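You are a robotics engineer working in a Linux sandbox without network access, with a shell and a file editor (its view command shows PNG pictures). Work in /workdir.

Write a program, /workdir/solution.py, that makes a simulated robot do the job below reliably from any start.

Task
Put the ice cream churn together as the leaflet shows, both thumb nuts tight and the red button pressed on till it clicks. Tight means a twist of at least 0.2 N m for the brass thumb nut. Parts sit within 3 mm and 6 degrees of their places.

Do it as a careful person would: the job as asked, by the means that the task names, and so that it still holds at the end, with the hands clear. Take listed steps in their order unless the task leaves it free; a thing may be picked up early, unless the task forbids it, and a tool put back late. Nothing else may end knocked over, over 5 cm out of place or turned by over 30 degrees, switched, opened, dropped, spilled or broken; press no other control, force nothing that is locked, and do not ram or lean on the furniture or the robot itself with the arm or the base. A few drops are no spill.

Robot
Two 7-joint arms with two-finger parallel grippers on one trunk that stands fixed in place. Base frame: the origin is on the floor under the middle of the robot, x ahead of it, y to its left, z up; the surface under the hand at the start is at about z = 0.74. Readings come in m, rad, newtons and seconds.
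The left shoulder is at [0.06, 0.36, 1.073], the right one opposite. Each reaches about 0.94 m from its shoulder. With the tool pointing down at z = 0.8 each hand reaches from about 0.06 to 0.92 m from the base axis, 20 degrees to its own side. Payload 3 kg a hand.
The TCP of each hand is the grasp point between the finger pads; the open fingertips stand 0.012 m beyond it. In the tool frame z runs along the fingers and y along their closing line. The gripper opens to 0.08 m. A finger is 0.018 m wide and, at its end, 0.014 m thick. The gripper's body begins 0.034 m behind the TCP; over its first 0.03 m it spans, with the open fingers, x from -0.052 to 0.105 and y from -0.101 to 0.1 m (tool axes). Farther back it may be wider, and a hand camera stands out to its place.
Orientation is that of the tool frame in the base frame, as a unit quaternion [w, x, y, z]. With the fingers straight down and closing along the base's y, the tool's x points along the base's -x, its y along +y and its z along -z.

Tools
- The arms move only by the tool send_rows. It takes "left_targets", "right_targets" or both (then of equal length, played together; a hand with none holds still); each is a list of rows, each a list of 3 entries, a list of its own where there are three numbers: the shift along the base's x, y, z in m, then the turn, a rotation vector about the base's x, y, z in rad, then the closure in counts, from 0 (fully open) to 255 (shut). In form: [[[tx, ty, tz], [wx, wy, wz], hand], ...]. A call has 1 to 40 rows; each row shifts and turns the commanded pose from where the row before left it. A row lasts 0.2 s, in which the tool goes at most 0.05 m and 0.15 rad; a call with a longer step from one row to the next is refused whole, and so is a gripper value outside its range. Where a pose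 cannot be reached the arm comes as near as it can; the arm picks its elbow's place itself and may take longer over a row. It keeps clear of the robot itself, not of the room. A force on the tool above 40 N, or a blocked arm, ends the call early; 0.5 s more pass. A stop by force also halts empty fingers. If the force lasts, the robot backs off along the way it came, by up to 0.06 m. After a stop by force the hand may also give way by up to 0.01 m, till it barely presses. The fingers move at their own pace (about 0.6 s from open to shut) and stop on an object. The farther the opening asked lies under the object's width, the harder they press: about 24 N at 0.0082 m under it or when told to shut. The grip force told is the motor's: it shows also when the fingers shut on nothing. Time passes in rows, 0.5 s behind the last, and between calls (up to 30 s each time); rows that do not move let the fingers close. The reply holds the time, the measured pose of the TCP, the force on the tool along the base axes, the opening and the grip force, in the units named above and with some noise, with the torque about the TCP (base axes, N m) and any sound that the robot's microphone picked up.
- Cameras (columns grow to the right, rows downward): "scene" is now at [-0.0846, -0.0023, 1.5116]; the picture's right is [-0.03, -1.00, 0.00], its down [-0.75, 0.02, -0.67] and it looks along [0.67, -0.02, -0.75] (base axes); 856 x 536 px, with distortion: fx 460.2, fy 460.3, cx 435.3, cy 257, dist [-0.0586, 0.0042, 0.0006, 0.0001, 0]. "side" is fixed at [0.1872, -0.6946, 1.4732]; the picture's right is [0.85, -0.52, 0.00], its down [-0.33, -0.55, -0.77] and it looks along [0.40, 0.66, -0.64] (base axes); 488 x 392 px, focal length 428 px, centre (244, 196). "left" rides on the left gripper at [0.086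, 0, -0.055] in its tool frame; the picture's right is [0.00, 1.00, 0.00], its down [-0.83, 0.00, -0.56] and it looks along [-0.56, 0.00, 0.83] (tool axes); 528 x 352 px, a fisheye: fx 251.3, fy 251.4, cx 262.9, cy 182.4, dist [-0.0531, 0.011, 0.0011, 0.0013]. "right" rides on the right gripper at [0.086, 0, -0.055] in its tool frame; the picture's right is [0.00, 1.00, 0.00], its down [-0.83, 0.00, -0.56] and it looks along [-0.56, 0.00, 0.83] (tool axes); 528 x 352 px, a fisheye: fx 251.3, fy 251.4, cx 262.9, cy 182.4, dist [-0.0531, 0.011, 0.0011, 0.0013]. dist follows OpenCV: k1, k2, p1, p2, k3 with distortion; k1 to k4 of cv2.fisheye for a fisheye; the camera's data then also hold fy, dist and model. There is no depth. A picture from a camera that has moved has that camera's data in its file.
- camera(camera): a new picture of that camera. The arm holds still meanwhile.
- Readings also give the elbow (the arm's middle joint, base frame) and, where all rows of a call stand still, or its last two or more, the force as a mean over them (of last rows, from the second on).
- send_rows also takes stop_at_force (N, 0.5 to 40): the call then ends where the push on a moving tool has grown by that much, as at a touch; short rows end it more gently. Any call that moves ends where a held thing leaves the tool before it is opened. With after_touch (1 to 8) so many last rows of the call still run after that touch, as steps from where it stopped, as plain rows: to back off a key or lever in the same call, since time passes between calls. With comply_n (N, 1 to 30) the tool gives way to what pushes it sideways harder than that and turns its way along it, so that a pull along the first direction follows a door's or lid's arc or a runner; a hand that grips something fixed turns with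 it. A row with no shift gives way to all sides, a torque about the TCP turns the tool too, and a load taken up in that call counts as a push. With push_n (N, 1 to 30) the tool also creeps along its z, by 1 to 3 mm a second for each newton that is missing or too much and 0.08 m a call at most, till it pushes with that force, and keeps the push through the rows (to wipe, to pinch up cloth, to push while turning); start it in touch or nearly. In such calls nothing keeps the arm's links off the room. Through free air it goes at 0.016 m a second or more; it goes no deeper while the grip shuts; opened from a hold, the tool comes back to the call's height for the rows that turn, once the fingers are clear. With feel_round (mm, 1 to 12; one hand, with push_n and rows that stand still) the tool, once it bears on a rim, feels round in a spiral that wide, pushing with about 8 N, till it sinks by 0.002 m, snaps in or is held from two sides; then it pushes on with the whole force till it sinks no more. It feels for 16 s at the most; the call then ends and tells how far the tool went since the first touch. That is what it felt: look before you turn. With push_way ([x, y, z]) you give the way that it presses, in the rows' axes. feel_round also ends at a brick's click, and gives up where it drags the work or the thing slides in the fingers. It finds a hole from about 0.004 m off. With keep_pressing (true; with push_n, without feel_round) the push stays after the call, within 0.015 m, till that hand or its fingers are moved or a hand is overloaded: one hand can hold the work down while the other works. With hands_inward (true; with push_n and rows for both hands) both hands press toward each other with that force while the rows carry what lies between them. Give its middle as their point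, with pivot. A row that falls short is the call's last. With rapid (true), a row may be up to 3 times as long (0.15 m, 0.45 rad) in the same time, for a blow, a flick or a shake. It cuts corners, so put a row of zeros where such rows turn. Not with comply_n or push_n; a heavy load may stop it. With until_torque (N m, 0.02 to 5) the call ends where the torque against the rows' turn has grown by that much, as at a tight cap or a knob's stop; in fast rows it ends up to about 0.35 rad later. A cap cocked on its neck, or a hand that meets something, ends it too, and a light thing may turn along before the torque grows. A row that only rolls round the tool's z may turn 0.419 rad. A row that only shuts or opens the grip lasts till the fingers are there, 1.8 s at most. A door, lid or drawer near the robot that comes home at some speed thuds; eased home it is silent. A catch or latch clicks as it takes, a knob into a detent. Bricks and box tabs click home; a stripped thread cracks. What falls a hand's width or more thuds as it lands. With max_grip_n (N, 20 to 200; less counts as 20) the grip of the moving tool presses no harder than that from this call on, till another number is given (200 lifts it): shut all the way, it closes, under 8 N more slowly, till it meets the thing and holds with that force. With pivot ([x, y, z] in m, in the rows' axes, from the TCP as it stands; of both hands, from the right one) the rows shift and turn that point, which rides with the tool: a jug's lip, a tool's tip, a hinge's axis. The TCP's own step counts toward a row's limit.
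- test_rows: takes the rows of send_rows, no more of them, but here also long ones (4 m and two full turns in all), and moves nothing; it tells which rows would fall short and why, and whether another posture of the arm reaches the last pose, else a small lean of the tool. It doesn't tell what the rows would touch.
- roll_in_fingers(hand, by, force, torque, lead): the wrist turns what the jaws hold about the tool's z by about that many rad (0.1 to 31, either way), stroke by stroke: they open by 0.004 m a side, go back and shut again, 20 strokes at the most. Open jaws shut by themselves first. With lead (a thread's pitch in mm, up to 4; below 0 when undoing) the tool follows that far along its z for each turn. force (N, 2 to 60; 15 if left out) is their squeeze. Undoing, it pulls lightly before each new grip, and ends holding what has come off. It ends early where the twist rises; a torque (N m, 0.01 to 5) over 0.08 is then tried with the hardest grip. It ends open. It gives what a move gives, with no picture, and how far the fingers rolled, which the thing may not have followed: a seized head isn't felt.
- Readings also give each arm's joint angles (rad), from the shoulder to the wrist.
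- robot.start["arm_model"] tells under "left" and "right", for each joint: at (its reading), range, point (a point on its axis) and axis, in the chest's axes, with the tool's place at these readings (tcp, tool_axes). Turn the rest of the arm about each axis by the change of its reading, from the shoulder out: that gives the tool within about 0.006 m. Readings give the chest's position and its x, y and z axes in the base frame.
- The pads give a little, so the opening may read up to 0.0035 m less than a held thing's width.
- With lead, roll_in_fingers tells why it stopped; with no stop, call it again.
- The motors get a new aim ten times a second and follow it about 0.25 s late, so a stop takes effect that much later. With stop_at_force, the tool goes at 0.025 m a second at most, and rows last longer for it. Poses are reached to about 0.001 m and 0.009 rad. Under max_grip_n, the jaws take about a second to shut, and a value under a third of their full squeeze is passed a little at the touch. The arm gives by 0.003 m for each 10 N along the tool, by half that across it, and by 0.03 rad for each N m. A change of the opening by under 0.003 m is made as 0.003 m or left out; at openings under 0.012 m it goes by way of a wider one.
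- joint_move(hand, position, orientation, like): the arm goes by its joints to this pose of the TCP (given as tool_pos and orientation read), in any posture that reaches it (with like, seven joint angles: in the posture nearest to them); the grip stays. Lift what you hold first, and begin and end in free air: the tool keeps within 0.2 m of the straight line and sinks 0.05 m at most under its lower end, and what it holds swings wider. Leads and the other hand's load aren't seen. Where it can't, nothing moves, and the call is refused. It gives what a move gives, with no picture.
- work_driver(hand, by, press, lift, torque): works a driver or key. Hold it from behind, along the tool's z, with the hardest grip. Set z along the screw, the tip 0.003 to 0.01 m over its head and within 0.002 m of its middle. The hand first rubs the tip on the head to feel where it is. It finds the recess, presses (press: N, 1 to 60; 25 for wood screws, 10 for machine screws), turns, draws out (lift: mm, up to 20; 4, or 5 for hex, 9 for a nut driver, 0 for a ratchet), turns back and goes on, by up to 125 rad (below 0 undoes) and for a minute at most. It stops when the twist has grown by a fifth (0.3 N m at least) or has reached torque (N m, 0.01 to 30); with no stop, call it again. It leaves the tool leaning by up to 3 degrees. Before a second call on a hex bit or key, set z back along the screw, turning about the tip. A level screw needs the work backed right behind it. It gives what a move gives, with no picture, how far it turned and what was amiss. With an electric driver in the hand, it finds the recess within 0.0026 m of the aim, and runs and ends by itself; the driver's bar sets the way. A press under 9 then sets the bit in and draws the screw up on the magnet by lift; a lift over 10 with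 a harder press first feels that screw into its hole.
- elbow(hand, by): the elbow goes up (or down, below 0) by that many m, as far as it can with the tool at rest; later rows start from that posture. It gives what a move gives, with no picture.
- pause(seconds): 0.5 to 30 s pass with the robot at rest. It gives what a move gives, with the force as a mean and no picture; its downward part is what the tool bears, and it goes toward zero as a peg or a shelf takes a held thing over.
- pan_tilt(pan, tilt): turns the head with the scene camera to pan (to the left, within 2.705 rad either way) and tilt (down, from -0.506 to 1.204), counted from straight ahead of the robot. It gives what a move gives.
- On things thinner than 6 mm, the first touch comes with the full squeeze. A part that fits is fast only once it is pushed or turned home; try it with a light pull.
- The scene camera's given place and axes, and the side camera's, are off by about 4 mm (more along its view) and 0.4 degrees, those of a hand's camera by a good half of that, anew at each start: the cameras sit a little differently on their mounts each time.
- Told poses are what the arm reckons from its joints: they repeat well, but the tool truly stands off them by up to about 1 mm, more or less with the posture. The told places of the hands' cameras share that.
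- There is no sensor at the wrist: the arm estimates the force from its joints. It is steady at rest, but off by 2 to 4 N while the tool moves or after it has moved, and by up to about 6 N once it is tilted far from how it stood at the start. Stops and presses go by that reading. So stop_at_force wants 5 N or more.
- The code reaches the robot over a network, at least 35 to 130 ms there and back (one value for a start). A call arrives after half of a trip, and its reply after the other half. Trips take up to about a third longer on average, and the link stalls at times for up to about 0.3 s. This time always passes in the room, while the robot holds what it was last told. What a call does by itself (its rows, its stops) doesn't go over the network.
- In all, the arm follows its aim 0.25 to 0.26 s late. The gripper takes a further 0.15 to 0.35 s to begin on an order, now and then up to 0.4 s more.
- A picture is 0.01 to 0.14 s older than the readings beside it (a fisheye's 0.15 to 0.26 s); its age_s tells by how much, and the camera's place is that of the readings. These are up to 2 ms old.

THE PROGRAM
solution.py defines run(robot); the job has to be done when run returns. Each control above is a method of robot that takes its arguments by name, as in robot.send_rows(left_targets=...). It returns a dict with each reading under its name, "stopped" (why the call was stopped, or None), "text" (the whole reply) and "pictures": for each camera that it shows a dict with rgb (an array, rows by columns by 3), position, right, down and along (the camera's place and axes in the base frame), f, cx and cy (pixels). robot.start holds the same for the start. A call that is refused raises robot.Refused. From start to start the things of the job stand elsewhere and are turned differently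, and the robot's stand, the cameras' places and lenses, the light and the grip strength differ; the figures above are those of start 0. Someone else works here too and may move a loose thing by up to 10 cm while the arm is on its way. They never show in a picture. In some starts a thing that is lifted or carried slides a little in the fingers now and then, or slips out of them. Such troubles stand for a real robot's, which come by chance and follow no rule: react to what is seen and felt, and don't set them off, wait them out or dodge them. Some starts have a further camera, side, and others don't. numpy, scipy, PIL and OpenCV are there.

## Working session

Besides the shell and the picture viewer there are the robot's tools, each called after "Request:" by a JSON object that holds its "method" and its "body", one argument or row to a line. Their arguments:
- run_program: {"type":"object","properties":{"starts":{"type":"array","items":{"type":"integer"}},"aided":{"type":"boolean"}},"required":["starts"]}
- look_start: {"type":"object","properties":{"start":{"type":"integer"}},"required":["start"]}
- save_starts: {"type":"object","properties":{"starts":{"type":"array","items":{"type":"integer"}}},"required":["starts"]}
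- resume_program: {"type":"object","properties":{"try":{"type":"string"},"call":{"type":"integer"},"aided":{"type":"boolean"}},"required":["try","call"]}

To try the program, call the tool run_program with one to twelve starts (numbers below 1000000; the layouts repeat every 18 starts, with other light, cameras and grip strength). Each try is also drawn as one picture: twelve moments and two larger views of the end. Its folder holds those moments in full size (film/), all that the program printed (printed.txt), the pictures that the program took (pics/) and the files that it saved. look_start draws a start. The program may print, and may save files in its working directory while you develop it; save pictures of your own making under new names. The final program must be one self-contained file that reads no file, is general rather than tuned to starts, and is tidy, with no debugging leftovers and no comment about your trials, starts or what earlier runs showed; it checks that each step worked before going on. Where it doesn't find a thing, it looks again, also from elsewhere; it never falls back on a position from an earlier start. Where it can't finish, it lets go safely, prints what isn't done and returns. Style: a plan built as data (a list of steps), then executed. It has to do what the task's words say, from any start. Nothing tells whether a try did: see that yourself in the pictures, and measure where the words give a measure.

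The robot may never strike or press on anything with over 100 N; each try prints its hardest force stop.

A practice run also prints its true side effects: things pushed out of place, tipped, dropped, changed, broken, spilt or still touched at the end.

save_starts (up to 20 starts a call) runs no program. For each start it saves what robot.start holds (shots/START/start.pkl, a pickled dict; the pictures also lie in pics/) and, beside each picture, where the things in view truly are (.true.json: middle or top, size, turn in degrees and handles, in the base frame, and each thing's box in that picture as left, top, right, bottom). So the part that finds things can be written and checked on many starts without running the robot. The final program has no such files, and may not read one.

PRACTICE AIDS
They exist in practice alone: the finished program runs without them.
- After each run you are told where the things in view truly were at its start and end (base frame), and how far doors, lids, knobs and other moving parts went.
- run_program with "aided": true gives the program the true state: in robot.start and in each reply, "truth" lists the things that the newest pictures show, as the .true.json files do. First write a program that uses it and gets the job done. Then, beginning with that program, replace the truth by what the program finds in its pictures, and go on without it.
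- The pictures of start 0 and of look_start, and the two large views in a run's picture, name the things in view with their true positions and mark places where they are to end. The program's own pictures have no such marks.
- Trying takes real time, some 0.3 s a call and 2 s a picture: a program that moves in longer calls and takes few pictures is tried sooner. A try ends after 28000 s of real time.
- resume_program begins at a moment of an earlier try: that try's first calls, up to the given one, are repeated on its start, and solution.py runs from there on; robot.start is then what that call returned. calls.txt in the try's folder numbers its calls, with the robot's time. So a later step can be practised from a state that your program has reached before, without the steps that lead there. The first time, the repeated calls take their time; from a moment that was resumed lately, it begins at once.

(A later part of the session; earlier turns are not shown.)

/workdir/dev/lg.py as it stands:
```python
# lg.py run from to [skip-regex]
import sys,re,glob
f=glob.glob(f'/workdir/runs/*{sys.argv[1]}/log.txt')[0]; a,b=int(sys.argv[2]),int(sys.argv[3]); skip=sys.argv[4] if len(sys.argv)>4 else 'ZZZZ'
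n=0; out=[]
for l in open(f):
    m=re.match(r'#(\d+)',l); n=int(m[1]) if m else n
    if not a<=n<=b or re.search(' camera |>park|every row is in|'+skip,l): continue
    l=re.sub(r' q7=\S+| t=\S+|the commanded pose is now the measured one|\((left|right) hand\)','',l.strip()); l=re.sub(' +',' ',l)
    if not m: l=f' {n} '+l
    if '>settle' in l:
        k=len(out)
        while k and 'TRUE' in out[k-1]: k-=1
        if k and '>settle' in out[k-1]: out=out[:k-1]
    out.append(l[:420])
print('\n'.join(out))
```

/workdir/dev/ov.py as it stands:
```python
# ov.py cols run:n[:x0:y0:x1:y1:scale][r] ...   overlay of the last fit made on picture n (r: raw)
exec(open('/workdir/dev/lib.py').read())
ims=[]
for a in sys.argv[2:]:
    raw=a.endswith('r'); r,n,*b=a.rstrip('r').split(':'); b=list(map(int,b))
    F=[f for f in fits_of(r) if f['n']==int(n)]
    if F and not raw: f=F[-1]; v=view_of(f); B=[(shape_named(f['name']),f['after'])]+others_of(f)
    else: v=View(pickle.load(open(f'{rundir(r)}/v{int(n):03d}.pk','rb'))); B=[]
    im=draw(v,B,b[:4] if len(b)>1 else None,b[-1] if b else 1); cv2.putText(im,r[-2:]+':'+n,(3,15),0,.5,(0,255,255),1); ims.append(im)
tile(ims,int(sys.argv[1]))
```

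Request:
{"method": "run_program", "body": {
  "starts": [0,1,2,3,4,5,7,12,13,14,16,17],
  "aided": true
}}

```text
start 0: the program ran to its end; ended at 426 s after 118 calls; force stops 0; side effects: none; picture: runs/015_start0/film.png
truly, at the start (base frame, m): wooden churn pail middle [0.604, -0.009, 0.815], turned -93.0 degrees; churn can middle [0.448, 0.176, 0.784], turned -94.0 degrees; churn paddle middle [0.594, 0.167, 0.821], turned 4.0 degrees; blue can lid middle [0.662, 0.321, 0.754], turned 48.0 degrees; red churn bridge middle [0.555, -0.365, 0.753], turned 122.0 degrees; churn crank middle [0.419, -0.337, 0.762], turned 84.0 degrees; brass thumb nut middle [0.749, -0.109, 0.748], turned 43.0 degrees; brass thumb nut middle [0.602, -0.207, 0.748], turned -104.0 degrees; red crank button middle [0.469, 0.01, 0.748], turned -49.0 degrees; churn leaflet middle [0.901, 0.127, 0.873], turned -86.0 degrees
truly, at the end (base frame, m): wooden churn pail middle [0.603, -0.009, 0.815], turned -93.0 degrees; churn can middle [0.604, -0.009, 0.796], turned -94.0 degrees; churn paddle middle [0.606, -0.009, 0.837], turned -4.0 degrees; blue can lid middle [0.662, 0.321, 0.754], turned 48.0 degrees; red churn bridge middle [0.555, -0.365, 0.753], turned 122.0 degrees; churn crank middle [0.419, -0.337, 0.762], turned 84.0 degrees; brass thumb nut middle [0.749, -0.109, 0.748], turned 43.0 degrees; brass thumb nut middle [0.602, -0.207, 0.748], turned -104.0 degrees; red crank button middle [0.469, 0.01, 0.748], turned -49.0 degrees; churn leaflet middle [0.901, 0.127, 0.873], turned -86.0 degrees

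start 1: the program ran to its end; ended at 1469 s after 957 calls; force stops 1, the hardest at 40 N; side effects: churn pail on the floor; churn can on the floor; churn paddle on the floor; churn lid on the floor; churn bridge on the floor; churn nut on the floor; picture: runs/015_start1/film.png
truly, at the start (base frame, m): wooden churn pail middle [0.545, 0.104, 0.815], turned -73.0 degrees; churn can middle [0.546, 0.323, 0.784], turned -118.0 degrees; churn paddle middle [0.667, 0.309, 0.821], turned 4.0 degrees; blue can lid middle [0.573, 0.503, 0.754], turned 24.0 degrees; red churn bridge middle [0.695, -0.324, 0.753], turned -87.0 degrees; churn crank middle [0.702, 0.057, 0.762], turned -70.0 degrees; brass thumb nut middle [0.572, -0.164, 0.748], turned -10.0 degrees; brass thumb nut middle [0.773, -0.074, 0.748], turned -137.0 degrees; red crank button middle [0.862, -0.163, 0.748], turned 38.0 degrees; churn leaflet middle [0.935, 0.2, 0.873], turned -92.0 degrees
truly, at the end (base frame, m): wooden churn pail middle [0.189, 0.79, 0.077], turned 58.0 degrees; churn can middle [0.203, 0.783, 0.073], turned 57.0 degrees; churn paddle middle [0.161, 0.806, 0.078], turned 34.0 degrees; blue can lid middle [0.157, 0.809, 0.077], turned 98.0 degrees; red churn bridge middle [0.133, 0.821, 0.082], turned 58.0 degrees; churn crank middle [0.115, 0.157, 0.058], turned -54.0 degrees; brass thumb nut middle [0.167, 0.881, 0.145], turned 62.0 degrees; brass thumb nut middle [0.093, 0.762, 0.02], turned -110.0 degrees; red crank button middle [0.862, -0.163, 0.748], turned 38.0 degrees

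start 2: the program ran to its end; ended at 469 s after 262 calls; force stops 0; side effects: none; picture: runs/015_start2/film.png
truly, at the start (base frame, m): wooden churn pail middle [0.566, 0.086, 0.815], turned -94.0 degrees; churn can middle [0.464, 0.297, 0.784], turned -48.0 degrees; churn paddle middle [0.667, 0.284, 0.821], turned -123.0 degrees; blue can lid middle [0.497, 0.525, 0.754], turned -145.0 degrees; red churn bridge middle [0.653, -0.288, 0.753], turned -18.0 degrees; churn crank middle [0.466, -0.355, 0.762], turned 54.0 degrees; brass thumb nut middle [0.674, -0.132, 0.748], turned -59.0 degrees; brass thumb nut middle [0.39, 0.148, 0.748], turned -142.0 degrees; red crank button middle [0.458, -0.126, 0.748], turned 89.0 degrees; churn leaflet middle [0.854, 0.147, 0.873], turned -93.0 degrees
truly, at the end (base frame, m): wooden churn pail middle [0.552, 0.076, 0.815], turned -107.0 degrees; churn can middle [0.553, 0.075, 0.796], turned -57.0 degrees; churn paddle middle [0.553, 0.074, 0.837], turned -108.0 degrees; blue can lid middle [0.553, 0.074, 0.847], turned -154.0 degrees; red churn bridge middle [0.553, 0.075, 0.879], turned -108.0 degrees; churn crank middle [0.466, -0.355, 0.762], turned 54.0 degrees; brass thumb nut middle [0.674, -0.132, 0.748], turned -59.0 degrees; brass thumb nut middle [0.58, 0.165, 0.882], turned 148.0 degrees; red crank button middle [0.458, -0.126, 0.748], turned 89.0 degrees; churn leaflet middle [0.854, 0.147, 0.873], turned -93.0 degrees

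start 3: the program ran to its end; ended at 35 s after 11 calls; force stops 0; side effects: none; picture: runs/015_start3/film.png
truly, at the start (base frame, m): wooden churn pail middle [0.69, 0.1, 0.815], turned -90.0 degrees; churn can middle [0.546, 0.522, 0.784], turned -152.0 degrees; churn paddle middle [0.692, 0.455, 0.821], turned 54.0 degrees; blue can lid middle [0.52, 0.175, 0.754], turned 105.0 degrees; red churn bridge middle [0.735, -0.109, 0.753], turned 23.0 degrees; churn crank middle [0.612, 0.302, 0.762], turned 86.0 degrees; brass thumb nut middle [0.817, 0.124, 0.748], turned 9.0 degrees; brass thumb nut middle [0.497, -0.217, 0.748], turned 109.0 degrees; red crank button middle [0.535, -0.123, 0.748], turned 52.0 degrees
truly, at the end (base frame, m): wooden churn pail middle [0.69, 0.1, 0.815], turned -90.0 degrees; churn can middle [0.546, 0.522, 0.784], turned -152.0 degrees; churn paddle middle [0.692, 0.455, 0.821], turned 54.0 degrees; blue can lid middle [0.52, 0.175, 0.754], turned 105.0 degrees; red churn bridge middle [0.735, -0.109, 0.753], turned 23.0 degrees; churn crank middle [0.612, 0.302, 0.762], turned 86.0 degrees; brass thumb nut middle [0.817, 0.124, 0.748], turned 9.0 degrees; brass thumb nut middle [0.497, -0.217, 0.748], turned 109.0 degrees; red crank button middle [0.535, -0.123, 0.748], turned 52.0 degrees; churn leaflet middle [1.012, 0.164, 0.873], turned -97.0 degrees

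start 4: the program ran to its end; ended at 969 s after 565 calls; force stops 1, the hardest at 40 N; side effects: none; picture: runs/015_start4/film.png
truly, at the start (base frame, m): wooden churn pail middle [0.767, 0.235, 0.815], turned -100.0 degrees; churn can middle [0.562, 0.249, 0.784], turned -30.0 degrees; churn paddle middle [0.517, 0.041, 0.821], turned 175.0 degrees; blue can lid middle [0.559, 0.409, 0.754], turned -143.0 degrees; red churn bridge middle [0.781, -0.339, 0.753], turned 66.0 degrees; churn crank middle [0.778, -0.059, 0.762], turned -18.0 degrees; brass thumb nut middle [0.652, -0.1, 0.748], turned -85.0 degrees; brass thumb nut middle [0.588, -0.168, 0.748], turned -116.0 degrees; red crank button middle [0.648, -0.162, 0.748], turned 4.0 degrees
truly, at the end (base frame, m): wooden churn pail middle [0.754, 0.209, 0.815], turned -108.0 degrees; churn can middle [0.755, 0.209, 0.796], turned -39.0 degrees; churn paddle middle [0.756, 0.209, 0.837], turned 162.0 degrees; blue can lid middle [0.755, 0.209, 0.847], turned -149.0 degrees; red churn bridge middle [0.755, 0.209, 0.879], turned 72.0 degrees; churn crank middle [0.784, 0.2, 0.913], turned -18.0 degrees; brass thumb nut middle [0.725, 0.12, 0.882], turned -124.0 degrees; brass thumb nut middle [0.784, 0.299, 0.882], turned -122.0 degrees; red crank button middle [0.756, 0.209, 0.92], turned 3.0 degrees; churn leaflet middle [1.019, 0.042, 0.873], turned -92.0 degrees; rock salt carton middle [1.07, 0.51, 0.83], turned -99.0 degrees

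start 5: the program ran to its end; ended at 447 s after 168 calls; force stops 0; side effects: none; picture: runs/015_start5/film.png
truly, at the start (base frame, m): wooden churn pail middle [0.73, -0.133, 0.815], turned 166.0 degrees; churn can middle [0.75, 0.32, 0.784], turned 53.0 degrees; churn paddle middle [0.712, 0.13, 0.821], turned 65.0 degrees; blue can lid middle [0.539, 0.245, 0.754], turned 172.0 degrees; red churn bridge middle [0.742, -0.4, 0.753], turned -115.0 degrees; churn crank middle [0.549, -0.127, 0.762], turned -103.0 degrees; brass thumb nut middle [0.57, 0.117, 0.748], turned -98.0 degrees; brass thumb nut middle [0.523, -0.255, 0.748], turned 45.0 degrees; red crank button middle [0.565, -0.003, 0.748], turned -84.0 degrees
truly, at the end (base frame, m): wooden churn pail middle [0.73, -0.133, 0.815], turned 166.0 degrees; churn can middle [0.729, -0.134, 0.796], turned 56.0 degrees; churn paddle middle [0.675, 0.074, 0.821], turned 65.0 degrees; blue can lid middle [0.539, 0.245, 0.754], turned 172.0 degrees; red churn bridge middle [0.742, -0.4, 0.753], turned -115.0 degrees; churn crank middle [0.549, -0.127, 0.762], turned -103.0 degrees; brass thumb nut middle [0.57, 0.117, 0.748], turned -98.0 degrees; brass thumb nut middle [0.523, -0.255, 0.748], turned 45.0 degrees; red crank button middle [0.565, -0.003, 0.748], turned -84.0 degrees; churn leaflet middle [0.989, -0.113, 0.873], turned -92.0 degrees

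start 7: the program ran to its end; ended at 1193 s after 757 calls; force stops 1, the hardest at 40 N; side effects: none; picture: runs/015_start7/film.png
truly, at the start (base frame, m): wooden churn pail middle [0.589, 0.035, 0.815], turned -173.0 degrees; churn can middle [0.752, 0.419, 0.784], turned -54.0 degrees; churn paddle middle [0.791, 0.184, 0.821], turned -69.0 degrees; blue can lid middle [0.504, 0.416, 0.754], turned -26.0 degrees; red churn bridge middle [0.84, -0.191, 0.753], turned -5.0 degrees; churn crank middle [0.745, -0.009, 0.762], turned 89.0 degrees; brass thumb nut middle [0.575, 0.219, 0.748], turned -133.0 degrees; brass thumb nut middle [0.736, 0.098, 0.748], turned 174.0 degrees; red crank button middle [0.558, -0.186, 0.748], turned 46.0 degrees
truly, at the end (base frame, m): wooden churn pail middle [0.471, 0.223, 0.815], turned 157.0 degrees; churn can middle [0.472, 0.223, 0.796], turned -78.0 degrees; churn paddle middle [0.473, 0.223, 0.837], turned -115.0 degrees; blue can lid middle [0.472, 0.223, 0.847], turned -50.0 degrees; red churn bridge middle [0.472, 0.223, 0.879], turned -23.0 degrees; churn crank middle [0.485, 0.25, 0.913], turned 66.0 degrees; brass thumb nut middle [0.384, 0.26, 0.882], turned -128.0 degrees; brass thumb nut middle [0.557, 0.186, 0.882], turned -138.0 degrees; red crank button middle [0.472, 0.223, 0.92], turned 54.0 degrees

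start 12: the program ran to its end; ended at 168 s after 105 calls; force stops 0; side effects: churn lid is still touched; picture: runs/015_start12/film.png
truly, at the start (base frame, m): wooden churn pail middle [0.771, -0.002, 0.815], turned 101.0 degrees; churn can middle [0.59, 0.084, 0.784], turned 112.0 degrees; churn paddle middle [0.912, 0.349, 0.821], turned -117.0 degrees; blue can lid middle [0.639, 0.461, 0.754], turned 11.0 degrees; red churn bridge middle [0.785, -0.342, 0.753], turned -9.0 degrees; churn crank middle [0.756, -0.222, 0.762], turned -118.0 degrees; brass thumb nut middle [0.549, -0.011, 0.748], turned 167.0 degrees; brass thumb nut middle [0.637, -0.203, 0.748], turned -44.0 degrees; red crank button middle [0.628, -0.071, 0.748], turned -163.0 degrees
truly, at the end (base frame, m): wooden churn pail middle [0.739, -0.002, 0.815], turned 102.0 degrees; churn can middle [0.739, -0.002, 0.796], turned 117.0 degrees; churn paddle middle [0.739, -0.002, 0.837], turned -78.0 degrees; blue can lid middle [0.735, -0.002, 0.942], turned 8.0 degrees; red churn bridge middle [0.785, -0.342, 0.753], turned -9.0 degrees; churn crank middle [0.756, -0.222, 0.762], turned -118.0 degrees; brass thumb nut middle [0.549, -0.011, 0.748], turned 167.0 degrees; brass thumb nut middle [0.637, -0.203, 0.748], turned -44.0 degrees; red crank button middle [0.628, -0.071, 0.748], turned -163.0 degrees; churn leaflet middle [1.033, -0.012, 0.873], turned -93.0 degrees

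start 13: the program ran to its end; ended at 64 s after 31 calls; force stops 0; side effects: none; picture: runs/015_start13/film.png
truly, at the start (base frame, m): wooden churn pail middle [0.781, -0.039, 0.815], turned -168.0 degrees; churn can middle [0.578, 0.01, 0.784], turned 152.0 degrees; churn paddle middle [0.62, 0.138, 0.821], turned -64.0 degrees; blue can lid middle [0.746, 0.316, 0.754], turned 176.0 degrees; red churn bridge middle [0.77, -0.211, 0.753], turned -175.0 degrees; churn crank middle [0.57, -0.129, 0.762], turned -91.0 degrees; brass thumb nut middle [0.712, -0.32, 0.748], turned -175.0 degrees; brass thumb nut middle [0.599, -0.292, 0.748], turned 47.0 degrees; red crank button middle [0.654, -0.332, 0.748], turned 48.0 degrees
truly, at the end (base frame, m): wooden churn pail middle [0.782, -0.039, 0.815], turned -168.0 degrees; churn can middle [0.782, -0.039, 0.796], turned 144.0 degrees; churn paddle middle [0.62, 0.138, 0.821], turned -64.0 degrees; blue can lid middle [0.746, 0.316, 0.754], turned 176.0 degrees; red churn bridge middle [0.77, -0.211, 0.753], turned -175.0 degrees; churn crank middle [0.57, -0.129, 0.762], turned -91.0 degrees; brass thumb nut middle [0.712, -0.32, 0.748], turned -175.0 degrees; brass thumb nut middle [0.599, -0.292, 0.748], turned 47.0 degrees; red crank button middle [0.654, -0.332, 0.748], turned 48.0 degrees; churn leaflet middle [1.071, -0.113, 0.873], turned -92.0 degrees

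start 14: the program ran to its end; ended at 237 s after 160 calls; force stops 0; side effects: churn paddle is still touched; picture: runs/015_start14/film.png
truly, at the start (base frame, m): wooden churn pail middle [0.677, 0.108, 0.815], turned 6.0 degrees; churn can middle [0.733, 0.485, 0.784], turned -178.0 degrees; churn paddle middle [0.489, 0.172, 0.821], turned 124.0 degrees; blue can lid middle [0.648, 0.325, 0.754], turned -15.0 degrees; red churn bridge middle [0.835, -0.183, 0.753], turned 6.0 degrees; churn crank middle [0.524, -0.234, 0.762], turned -111.0 degrees; brass thumb nut middle [0.763, -0.036, 0.748], turned 125.0 degrees; brass thumb nut middle [0.679, -0.09, 0.748], turned -175.0 degrees; red crank button middle [0.65, -0.024, 0.748], turned -164.0 degrees; churn leaflet middle [0.94, 0.152, 0.873], turned -98.0 degrees
truly, at the end (base frame, m): wooden churn pail middle [0.677, 0.108, 0.815], turned 6.0 degrees; churn can middle [0.677, 0.107, 0.796], turned -174.0 degrees; churn paddle middle [0.678, 0.116, 0.921], turned 95.0 degrees; blue can lid middle [0.648, 0.325, 0.754], turned -15.0 degrees; red churn bridge middle [0.835, -0.183, 0.753], turned 6.0 degrees; churn crank middle [0.524, -0.234, 0.762], turned -111.0 degrees; brass thumb nut middle [0.763, -0.036, 0.748], turned 125.0 degrees; brass thumb nut middle [0.679, -0.09, 0.748], turned -175.0 degrees; red crank button middle [0.65, -0.024, 0.748], turned -164.0 degrees; churn leaflet middle [0.94, 0.152, 0.873], turned -98.0 degrees

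start 16: the program ran to its end; ended at 965 s after 700 calls; force stops 0; side effects: churn pail is still touched; picture: runs/015_start16/film.png
truly, at the start (base frame, m): wooden churn pail middle [0.74, 0.15, 0.815], turned -90.0 degrees; churn can middle [0.643, 0.395, 0.784], turned 115.0 degrees; churn paddle middle [0.818, 0.357, 0.821], turned -38.0 degrees; blue can lid middle [0.831, 0.502, 0.754], turned -102.0 degrees; red churn bridge middle [0.558, -0.135, 0.753], turned 89.0 degrees; churn crank middle [0.582, 0.097, 0.762], turned -35.0 degrees; brass thumb nut middle [0.876, 0.091, 0.748], turned -14.0 degrees; brass thumb nut middle [0.59, 0.178, 0.748], turned 158.0 degrees; red crank button middle [0.632, -0.179, 0.748], turned 35.0 degrees
truly, at the end (base frame, m): wooden churn pail middle [0.587, 0.505, 0.815], turned -59.0 degrees; churn can middle [0.587, 0.505, 0.796], turned 150.0 degrees; churn paddle middle [0.588, 0.504, 0.837], turned 33.0 degrees; blue can lid middle [0.587, 0.504, 0.847], turned -63.0 degrees; red churn bridge middle [0.587, 0.505, 0.879], turned 121.0 degrees; churn crank middle [0.582, 0.097, 0.762], turned -35.0 degrees; brass thumb nut middle [0.876, 0.091, 0.748], turned -14.0 degrees; brass thumb nut middle [0.538, 0.586, 0.882], turned 166.0 degrees; red crank button middle [0.632, -0.179, 0.748], turned 35.0 degrees; toffee pot middle [0.635, 0.99, 0.753], turned -104.0 degrees

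start 17: the program ran to its end; ended at 200 s after 141 calls; force stops 0; side effects: churn paddle is still touched; picture: runs/015_start17/film.png
truly, at the start (base frame, m): wooden churn pail middle [0.524, 0.123, 0.815], turned 0.0 degrees; churn can middle [0.425, 0.304, 0.784], turned 62.0 degrees; churn paddle middle [0.628, 0.313, 0.821], turned 46.0 degrees; blue can lid middle [0.47, 0.461, 0.754], turned 56.0 degrees; red churn bridge middle [0.565, -0.261, 0.753], turned 76.0 degrees; churn crank middle [0.415, -0.117, 0.762], turned -9.0 degrees; brass thumb nut middle [0.68, 0.091, 0.748], turned 153.0 degrees; brass thumb nut middle [0.385, -0.182, 0.748], turned -76.0 degrees; red crank button middle [0.488, -0.094, 0.748], turned -131.0 degrees
truly, at the end (base frame, m): wooden churn pail middle [0.524, 0.123, 0.815], turned 0.0 degrees; churn can middle [0.524, 0.122, 0.796], turned 57.0 degrees; churn paddle middle [0.527, 0.129, 0.921], turned 1.0 degrees; blue can lid middle [0.47, 0.461, 0.754], turned 56.0 degrees; red churn bridge middle [0.565, -0.261, 0.753], turned 76.0 degrees; churn crank middle [0.415, -0.117, 0.762], turned -9.0 degrees; brass thumb nut middle [0.68, 0.091, 0.748], turned 153.0 degrees; brass thumb nut middle [0.385, -0.182, 0.748], turned -76.0 degrees; red crank button middle [0.488, -0.094, 0.748], turned -131.0 degrees; churn leaflet middle [0.861, 0.145, 0.873], turned -84.0 degrees
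```

```bash
cd /workdir; python3 dev/sm.py 015 v
```

```text
0: can 1.4,-0.5,11.9 q.79; !48 paddle: paddle slipped out of fingers; !51 paddle: paddle is not where it was; !60 paddle: paddle is not where it was; !80 paddle: paddle is not where it was; !112 paddle: paddle is nowhere to be seen; !118 paddle: paddle is not where it was; cpu190
1: can 0.9,0.4,11.7 q.85; pad -0.9,0.6,18.1 q.69; !62 lid: left arm did not get there (stopped in row 4 (left hand): force on tool passed its limit at 40 N (readings are from after stop); commanded pose is now measured one); lid -0.3,0.0,93.5 q.87; bri 0.5,0.1,126.3 q.95; nut 94.0,0.2,133.8 q.85 T@-8.0:.08,.18,.21,.1,.19,.15,.09,.14,.17,.16,.09,.18,.2,.19,.23,.14,.26,.14,.13,.13,.14,.21,.19,.16,.22,.09,.14,.25; !373 nut: nut is not where it was; nut -93.9,0.1,133.3 q.91 T@-11.4:.14,.09,.15,.16,.1,.22,.17,.12,.16,.11,.16,.08,.18,.26,.13,.23,.11,.13,.14,.19,.13,.23,.21,.16,.11,.17,.23,.09,.2,.12,.16,.24,.14,.14,.08,.25; SLIDE@696; SLIDE@712; cra 0.3,-0.3,153.4 q.68; !748 button: button is not where it was; SLIDE@760; SLIDE@776; SLIDE@792; SLIDE@808; !812 button: no hand can bring button to pail; SLIDE@825; SLIDE@841; SLIDE@857; SLIDE@873; !877 button: no hand can bring button to pail; SLIDE@889; thud; !893 button: pail is not where it was; !925 button: pail is nowhere to be seen; !957 button: pail is nowhere to be seen; cpu75
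2: can 1.1,-0.4,12.0 q.76; pad 0.0,-1.2,17.6 q.63; lid -1.1,-1.0,93.5 q.92; bri 0.0,-0.2,126.6 q.94; !262 nut: pail is not where it was; !!262 UnboundLocalError: cannot access local variable 'arm' where it is not associated with a value; cpu31
3: !11 can: no hand can bring can to pail; !11 can: no hand can bring can to pail; !11 can: no hand can bring can to pail; !11 can: no hand can bring can to pail; !11 can: no hand can bring can to pail; !11 can: no hand can bring can to pail; cpu95
4: can 1.6,-0.8,12.0 q.83; pad 0.2,-0.5,18.6 q.67; !59 lid: left arm did not get there (stopped in row 4 (left hand): force on tool passed its limit at 40 N (readings are from after stop); commanded pose is now measured one); lid 0.1,-1.0,93.7 q.82; relay; bri 0.0,-0.1,126.7 q.9; nut p3 94.4,0.6,132.9 q.78 T@-1.2:-.1,.08,.13,.25,.16,.3; nut -94.6,0.3,133.5 q.92 T@-2.8:-.16,.18,.19,.25,.1,.15,.22,.4; relay; !479 crank: left arm did not get there (out of reach); cra -0.3,-0.8,153.4 q.47; relay; !!565 SystemExit p10; cpu42
5: can 0.1,-1.0,12.2 q.81; relay; !53 paddle: paddle is not where it was; !86 paddle: paddle is nowhere to be seen; !95 paddle: paddle is not where it was; !127 paddle: paddle is nowhere to be seen; !136 paddle: paddle is not where it was; !168 paddle: paddle is nowhere to be seen; cpu48
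7: can -0.5,0.6,12.1 q.81; pad 0.9,-0.2,18.1 q.64; lid 1.1,-0.1,94.1 q.88; relay; bri 0.5,-0.3,126.9 q.92; relay; nut 92.7,-0.4,135.0 q.41 T@-1.8:.14,.09,.24,.46,.17,.17,.15,.26; !306 nut: nut is not where it was; nut -94.1,-0.6,133.5 q.84 T@-2.6:.24,.08,.21,.17,.18,.2,.15,.13,.2,.15,.28,.37; SLIDE@491; SLIDE@507; SLIDE@523; SLIDE@539; !543 crank: no hand can bring crank to pail; SLIDE@555; SLIDE@571; SLIDE@587; SLIDE@603; !607 crank: no hand can bring crank to pail; SLIDE@619; SLIDE@635; SLIDE@651; SLIDE@667; !671 crank: no hand can bring crank to pail; !674 crank: crank is not where it was; cra 1.6,1.4,151.9 q.67; !707 button: right arm did not get there (stopped in row 4 (right hand): force on tool passed its limit at 40 N (readings are from after stop); commanded pose is now measured one); !!757 SystemExit p14; cpu65
12: can -0.8,-0.1,11.8 q.83; SLIDE@41; relay; pad -1.6,0.2,18.4 q.61; !105 lid: lid has slid too far in fingers; !!105 SystemExit; cpu14
13: can -1.1,-0.6,11.9 q.87; !31 paddle: no hand can bring paddle to pail; !31 paddle: no hand can bring paddle to pail; !31 paddle: no hand can bring paddle to pail; !31 paddle: no hand can bring paddle to pail; !31 paddle: no hand can bring paddle to pail; !31 paddle: no hand can bring paddle to pail; cpu25
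14: can -0.4,-0.7,11.8 q.82; !160 paddle: paddle does not go on p45; !!160 SystemExit; cpu15
16: can 1.3,0.2,12.0 q.82; pad p1 1.1,-1.6,18.7 q.58; relay; !95 lid: lid slipped out of fingers; lid -0.1,-0.2,93.7 q.83; bri -0.6,-0.1,126.6 q.9; nut 94.2,0.1,134.2 q.74 T@-9.2:.1,.17,.2,.13,.12,.15,.18,.12,.22,.16,.11,.1,.1,.09,.2,.1,.2,.09,.19,.23,.22,.19,.12,.16,.12,.13,.19,.26,.22,.24,.1,.1,.3; SLIDE@424; SLIDE@440; SLIDE@456; SLIDE@473; !477 nut: no hand can bring nut to pail; SLIDE@489; SLIDE@506; SLIDE@522; SLIDE@538; !542 nut: no hand can bring nut to pail; SLIDE@554; SLIDE@570; SLIDE@586; SLIDE@602; !606 nut: no hand can bring nut to pail; SLIDE@619; SLIDE@635; SLIDE@651; SLIDE@667; !671 nut: no hand can bring nut to pail; SLIDE@683; SLIDE@700; !700 nut: left arm did not get there (out of reach); !!700 SystemExit; cpu46
17: can -0.2,0.5,12.0 q.83; !141 paddle: paddle does not go on p35; !!141 SystemExit; cpu17
```

```bash
cd /workdir; python3 dev/lg.py 015_start1 56 66; echo; python3 dev/lg.py 015_start7 702 712; echo; python3 dev/lg.py 015_start17 30 52
```

```text
#57 fetch>take>travel {left: 17} (587.6,507.7,61.0) F[1.2,-0.2,0.9] Tz0.27 o=80.0 g=0.0
 58 fit refine lid q=0.84 (574.0,502.2,-0.9) yaw 9.6 tilt 0.0 d=[-13.39 -6.33 -0.9 ] r=[-0.02 -0.02 9.22]
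#59 fetch>take>open {left: 1} (587.6,507.6,60.9) F[1.3,-0.2,0.8] Tz0.23 o=54.0 g=0.0
#60 do>fetch>take {left: 3} (574.3,500.8,45.0) F[1.2,1.3,0.1] Tz0.0 o=54.0 g=0.0
 61 fit refine lid q=0.92 (574.0,502.6,-0.9) yaw -0.3 tilt 0.1 d=[-0.02 0.39 -0. ] r=[-0.04 -0.04 -0.66]
#62 fetch>take>settle {left: 4} (573.9,501.9,23.2) F[1.8,-0.2,2.6] Tz0.24 o=54.0 g=0.1 stopped in row 4 : the force on the tool passed its limit at 40 N (the readings are from after the stop); 
 62 PRINT lid: the left arm did not get there (stopped in row 4 : the force on the tool passed its limit at 40 N (the readings are from after the stop); )
#64 fetch>take>travel {left: 5} (573.9,502.6,64.7) F[2.8,-0.6,1.0] Tz-0.16 o=54.0 g=0.0
#65 take>travel>open {left: 1} (573.8,502.6,64.7) F[2.8,-0.7,1.0] Tz-0.16 o=80.0 g=0.0
 66 fit refine lid q=0.84 (574.1,502.2,-0.4) yaw 0.2 tilt 0.1 d=[ 0.08 -0.35 0.58] r=[-0.02 -0.02 -0.13]

#702 fetch>take>travel {right: 18} (557.4,-188.1,50.9) F[0.1,-2.2,1.4] Tz0.14 o=80.0 g=0.1
 703 fit refine button q=0.98 (557.6,-186.1,-0.5) yaw 6.6 tilt 0.0 d=[-0.13 2.86 -0.53] r=[ 0. -0.01 5.88]
#704 fetch>take>open {right: 1} (557.4,-188.0,51.0) F[0.1,-2.1,1.5] Tz0.13 o=46.0 g=0.1
#705 do>fetch>take {right: 3} (557.4,-185.6,35.5) F[0.3,-1.6,1.8] Tz0.09 o=46.0 g=0.0
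 706 fit refine button q=0.96 (557.7,-186.2,-1.2) yaw 7.4 tilt 0.0 d=[ 0.1 -0.03 -0.67] r=[0. 0. 6.75]
#707 fetch>take>settle {right: 4} (555.9,-185.7,12.2) F[-1.5,-0.2,3.7] Tz0.15 o=46.2 g=0.4 stopped in row 4 : the force on the tool passed its limit at 40 N (the readings are from after the stop); 
 707 PRINT button: the right arm did not get there (stopped in row 4 : the force on the tool passed its limit at 40 N (the readings are from after the stop); )
#709 fetch>take>travel {right: 5} (558.3,-185.7,53.9) F[-0.1,-1.6,0.3] Tz-0.04 o=46.0 g=0.0
#710 take>travel>open {right: 1} (558.3,-185.7,53.8) F[-0.1,-1.6,0.1] Tz-0.05 o=80.0 g=0.1
 711 fit refine button q=0.97 (557.9,-185.9,-1.3) yaw 6.0 tilt 0.0 d=[ 0.25 0.2 -0.08] r=[ 0. -0. 5.28]
#712 fetch>take>open {right: 1} (558.3,-185.7,53.8) F[0.0,-1.6,0.2] Tz-0.05 o=46.0 g=0.3

#30 do>open {left: 1} (496.7,92.7,151.7) F[0.2,0.7,-1.9] Tz-0.16 o=80.0 g=0.0
 31 fit refine pail q=0.81 (526.1,122.7,0.7) yaw 0.3 tilt 0.3 d=[ 0.18 -0.21 -0.29] r=[-0.1 -0.05 -0.01]
 31 fit measure pail q=0.82 (526.1,122.7,0.7) yaw 0.3 tilt 0.3 d=[ 0. -0. -0.01] r=[-0. -0. 0.01]
 31 fit measure can q=0.83 (525.8,123.3,12.6) yaw -0.6 tilt 0.0 d=[-0.25 0.54 -0.03] r=[ 0.15 0.25 -0.89]
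 31 PRINT SEATED can [-0.25 0.54 11.97] 0.83
#33 fetch>take>travel {left: 11} (627.8,324.4,183.3) F[-0.6,1.6,0.4] Tz-0.24 o=80.0 g=0.1
 34 fit refine paddle q=0.15 (624.5,325.1,-0.1) yaw 46.1 tilt 0.0 d=[-2.86 0.7 -0.04] r=[ 0.01 -0.01 3.76]
 34 detect paddle 0.3s 0.97 (629.2,312.2,-0.0) yaw 45.4 tilt 0.1; 0.97 (629.2,312.2,-0.0) yaw 45.4 tilt 0.1; 0.97 (629.2,312.2,-0.0) yaw 45.4 tilt 0.1
#35 fetch>take>open {left: 1} (627.9,324.3,183.4) F[-0.5,1.5,0.6] Tz-0.26 o=33.3 g=0.0
#36 do>fetch>take {left: 3} (629.8,312.3,168.4) F[0.3,1.4,0.5] Tz-0.14 o=33.3 g=0.1
 37 fit refine paddle q=0.86 (629.2,312.1,0.2) yaw 45.4 tilt 0.1 d=[-0.01 -0.08 0.24] r=[-0.04 0.04 -0.04]
#39 fetch>take>settle {left: 4} (629.9,312.6,146.9) F[-1.8,0.1,1.4] Tz0.02 o=33.3 g=0.1
#40 fetch>take>open {left: 1} (629.9,312.5,146.9) F[-1.9,0.0,1.2] Tz0.01 o=7.7 g=26.7
 40 TRUE paddle (628,314) z 0..163 yaw 46.0 tilt 0
#41 do>fetch>take {left: 1} (629.9,312.6,146.9) F[-1.7,-0.1,1.3] Tz0.03 o=7.7 g=26.5
 42 fit take paddle q=0.83 (629.3,312.6,0.5) yaw 45.4 tilt 0.5 d=[0.2 0.43 0.31] r=[-0.01 0.35 0. ]
#43 do>line_up>travel {left: 25} (525.4,122.1,257.9) F[1.3,1.3,-1.0] Tz-0.16 o=7.7 g=26.8
 43 TRUE paddle (525,124) z 111..274 yaw 1.0 tilt 0
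 44 fit check_hold paddle q=0.95 (526.5,122.3,111.2) yaw 0.4 tilt 0.3 d=[1.25 0.5 0.3 ] r=[-0.07 -0.28 -0.05]
 44 fit refine pail q=0.86 (525.8,122.3,0.4) yaw 0.4 tilt 0.3 d=[-0.36 -0.4 -0.3 ] r=[-0.03 0.03 0.1 ]
 44 fit measure pail q=0.86 (525.8,122.3,0.3) yaw 0.4 tilt 0.3 d=[-0. -0.01 -0.06] r=[-0. 0. 0.]
 44 fit measure can q=0.78 (526.4,123.0,12.4) yaw 0.6 tilt 0.3 d=[0.73 0.63 0.05] r=[ 0.01 -0. 0.22]
#45 do>line_up {left: 2} (525.5,121.3,251.6) F[0.2,0.6,0.1] Tz-0.07 o=7.7 g=27.6
 45 TRUE paddle (526,123) z 105..268 yaw 1.0 tilt 0
 46 fit check_hold paddle q=0.95 (526.8,121.2,105.2) yaw 0.4 tilt 0.3 d=[-0.26 0.21 -0.29] r=[ 0.02 -0. 0.2 ]
 46 fit refine pail q=0.83 (525.7,122.2,0.5) yaw 0.5 tilt 0.3 d=[-0.08 -0.14 0.14] r=[-0.04 0.02 0.05]
 46 fit measure pail q=0.84 (525.7,122.2,0.5) yaw 0.4 tilt 0.3 d=[ 0.02 -0. 0.03] r=[-0. 0. -0.]
 46 fit measure can q=0.83 (526.4,122.9,12.6) yaw -0.1 tilt 0.3 d=[0.01 0.01 0.06] r=[ 0.01 -0. -0.55]
#50 do>line_up>settle {left: 4} (524.5,122.7,249.8) F[0.2,1.2,1.0] Tz0.03 o=7.7 g=26.7
 50 TRUE paddle (524,125) z 103..266 yaw 1.0 tilt 0
#51 do>insert>lower {left: 40,stop_at_force: 7.0} (525.1,121.8,246.4) F[-2.3,1.1,2.5] Tz-0.11 o=7.7 g=27.0 stopped in row 6 : touch
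 51 TRUE paddle (525,124) z 99..263 yaw 1.0 tilt 0
#52 do>insert>lower {left: 40,stop_at_force: 7.0} (525.3,122.4,240.8) F[-1.5,-0.4,2.6] Tz-0.26 o=7.7 g=26.7 stopped in row 9 : touch
 52 TRUE can (525,130) z 9..114 yaw 59.0 tilt 9
 52 TRUE paddle (525,131) z 91..261 yaw 1.0 tilt 6
```

```bash
cd /workdir; grep calib runs/015_start*/log.txt | cut -c10-; python3 dev/lg.py 015_start14 41 52 | cut -c1-170; python3 dev/ov.py 2 015_start17:46:150:20:380:200:3 015_start14:44:150:20:380:200:3
```

```text
start0/log.txt:    calib [-0.24 -0.41 -1.44] [ 0.01  0.02 -0.01]
start0/log.txt:    calib [-2.48 -0.03 -2.41] [-0.01 -0.08 -0.01]
start1/log.txt:    calib [-1.35  1.4   2.39] [ 0.   -0.05 -0.03]
start1/log.txt:    calib [-1.65 -2.15 -0.09] [-0.01 -0.01  0.06]
start12/log.txt:    calib [ 1.09 -0.55  1.39] [0.01 0.07 0.1 ]
start12/log.txt:    calib [-0.18  2.45 -2.48] [-0.03 -0.02 -0.01]
start13/log.txt:    calib [-0.67 -0.62 -4.27] [-0.   -0.05 -0.06]
start13/log.txt:    calib [-0.37  1.23  0.86] [-0.    0.03  0.07]
start14/log.txt:    calib [ 1.19 -0.38 -3.76] [-0.01 -0.03 -0.1 ]
start16/log.txt:    calib [-0.77 -0.46  5.73] [-0.01 -0.03  0.03]
start16/log.txt:    calib [ 0.6  -2.22 -4.43] [ 0.01 -0.   -0.04]
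start17/log.txt:    calib [-0.3  -0.34 -1.86] [-0.01 -0.08 -0.16]
start2/log.txt:    calib [0.99 0.   2.76] [-0.01 -0.02 -0.06]
start2/log.txt:    calib [ 0.88  0.96 -0.92] [-0.03  0.01 -0.06]
start3/log.txt:    calib [-1.8  -3.32  0.67] [ 0.01 -0.17 -0.17]
start3/log.txt:    calib [-1.51  0.47  3.04] [ 0.   -0.01  0.05]
start4/log.txt:    calib [-0.41  1.49  1.85] [ 0.01 -0.07 -0.04]
start4/log.txt:    calib [-0.72  1.67 -1.03] [-0.02  0.02  0.09]
start5/log.txt:    calib [-1.15  0.73  0.98] [-0.03 -0.1  -0.18]
start5/log.txt:    calib [-1.77  1.38 -3.46] [-0.01  0.    0.06]
start7/log.txt:    calib [ 1.87 -0.01  3.77] [ 0.   -0.04 -0.21]
start7/log.txt:    calib [ 1.22  1.48 -1.23] [-0.01  0.04 -0.03]
#42 fetch>take>settle {left: 4} (488.4,171.9,146.7) F[0.6,0.4,-0.4] Tz-0.11 o=34.4 g=0.0
#43 fetch>take>open {left: 1} (488.4,171.9,146.6) F[0.7,0.6,-0.4] Tz-0.11 o=7.8 g=25.6
#44 do>fetch>take {left: 1} (488.4,171.9,146.5) F[0.6,0.5,-0.5] Tz-0.11 o=7.8 g=25.6
 44 TRUE paddle (488,172) z 0..163 yaw 124.0 tilt 0
 45 fit take paddle q=0.94 (487.3,170.7,-0.3) yaw 33.3 tilt 0.2 d=[-0.35 -0.45 -0.02] r=[ 0.16 -0. -0.01]
#46 do>line_up>travel {left: 26} (676.9,109.6,258.5) F[-0.5,2.0,-2.1] Tz0.02 o=7.8 g=25.8
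 46 TRUE paddle (678,110) z 112..275 yaw 96.0 tilt 0
 47 fit check_hold paddle q=0.94 (676.9,108.6,111.7) yaw 5.3 tilt 0.3 d=[-0.93 0.72 -0.03] r=[0.16 0.19 0.3 ]
 47 fit refine pail q=0.87 (675.9,106.8,-0.3) yaw 5.7 tilt 0.2 d=[-1.17 -0.61 -0.05] r=[-0.02 0.08 0.21]
 47 fit measure pail q=0.87 (675.9,106.8,-0.3) yaw 5.7 tilt 0.2 d=[-0. -0. -0.02] r=[-0. 0. -0.]
 47 fit measure can q=0.68 (676.4,106.2,11.8) yaw 5.6 tilt 0.2 d=[ 0.54 -0.65 0.06] r=[-0. 0. -0.07]
#48 do>line_up {left: 2} (675.4,109.3,253.1) F[1.2,0.5,-1.9] Tz-0.15 o=7.8 g=25.9
 48 TRUE paddle (676,109) z 106..270 yaw 96.0 tilt 0
 49 fit check_hold paddle q=0.94 (675.2,107.6,105.8) yaw 5.6 tilt 0.1 d=[-0.06 0.04 0.5 ] r=[ 0.05 -0.01 -0.06]
 49 fit refine pail q=0.86 (676.2,106.8,-0.7) yaw 5.6 tilt 0.2 d=[ 0.28 0.01 -0.44] r=[-0.03 0.06 -0.1 ]
 49 fit measure pail q=0.86 (676.2,106.8,-0.8) yaw 5.6 tilt 0.2 d=[ 0. -0.02 -0.09] r=[-0. 0. -0.]
 49 fit measure can q=0.68 (676.5,106.1,11.3) yaw 5.8 tilt 0.2 d=[-0.17 -0.06 0.04] r=[0. 0. 0.26]
#52 do>line_up>settle {left: 4} (677.2,108.3,248.9) F[0.9,0.5,-1.1] Tz0.04 o=7.8 g=25.7Traceback (most recent call last):
  File "/workdir/dev/ov.py", line 8, in <module>
    else: v=View(pickle.load(open(f'{rundir(r)}/v{int(n):03d}.pk','rb'))); B=[]
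                             ~~~~^^^^^^^^^^^^^^^^^^^^^^^^^^^^^^^^^^^^^^
FileNotFoundError: [Errno 2] No such file or directory: '/workdir/runs/015_start14/v044.pk'
```

View /workdir/view/a.png

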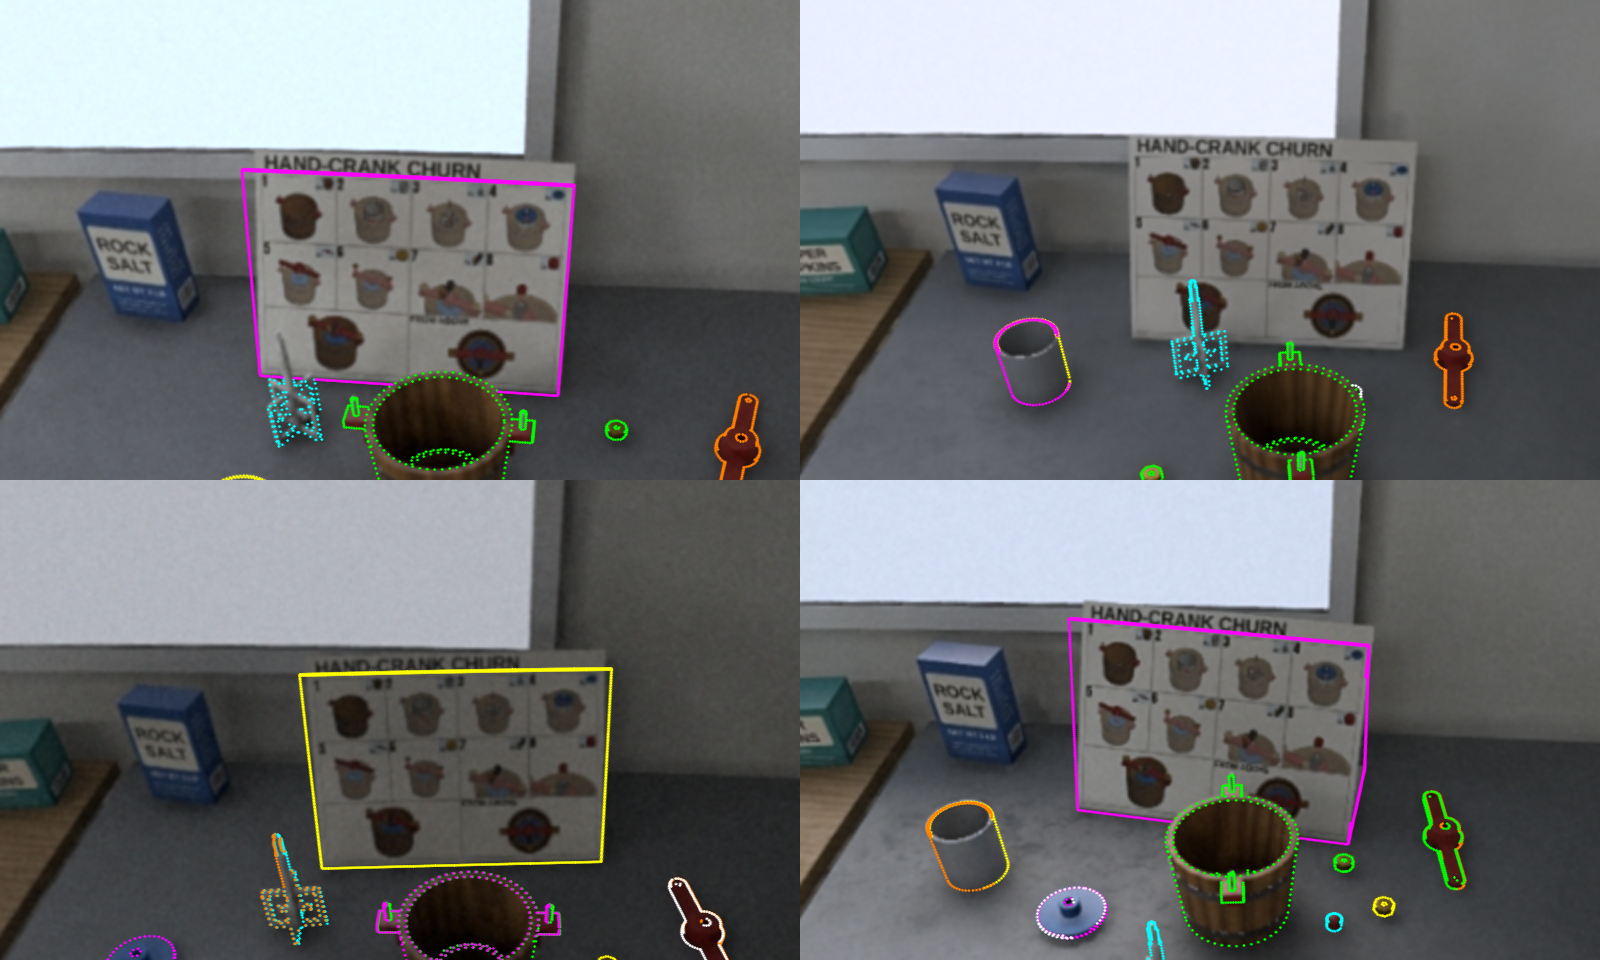

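```bash
cd /workdir; python3 dev/lg.py 015_start14 52 56 | cut -c1-170; python3 dev/ov.py 2 015_start17:46:150:20:380:200:3 015_start14:49:150:20:380:200:3
```

```text
#53 do>line_up>settle {left: 4} (677.1,108.1,248.8) F[0.8,1.4,-3.0] Tz-0.33 o=7.8 g=26.1
#54 do>insert>lower {left: 40,stop_at_force: 7.0} (676.5,107.7,246.4) F[-0.4,1.5,-1.0] Tz-0.16 o=7.8 g=25.9 stopped in row 6 : touch
 54 TRUE paddle (677,108) z 100..263 yaw 96.0 tilt 0
#55 do>insert>lower {left: 40,stop_at_force: 7.0} (676.8,108.1,246.0) F[1.1,0.0,1.4] Tz-0.05 o=7.8 g=25.8 stopped in row 5 : touch
 55 TRUE paddle (677,109) z 99..263 yaw 96.0 tilt 1
#56 do>insert {left: 3} (676.7,108.1,246.8) F[0.5,0.6,-0.6] Tz-0.09 o=7.8 g=25.7
 56 TRUE paddle (677,109) z 100..264 yaw 96.0 tilt 1
```

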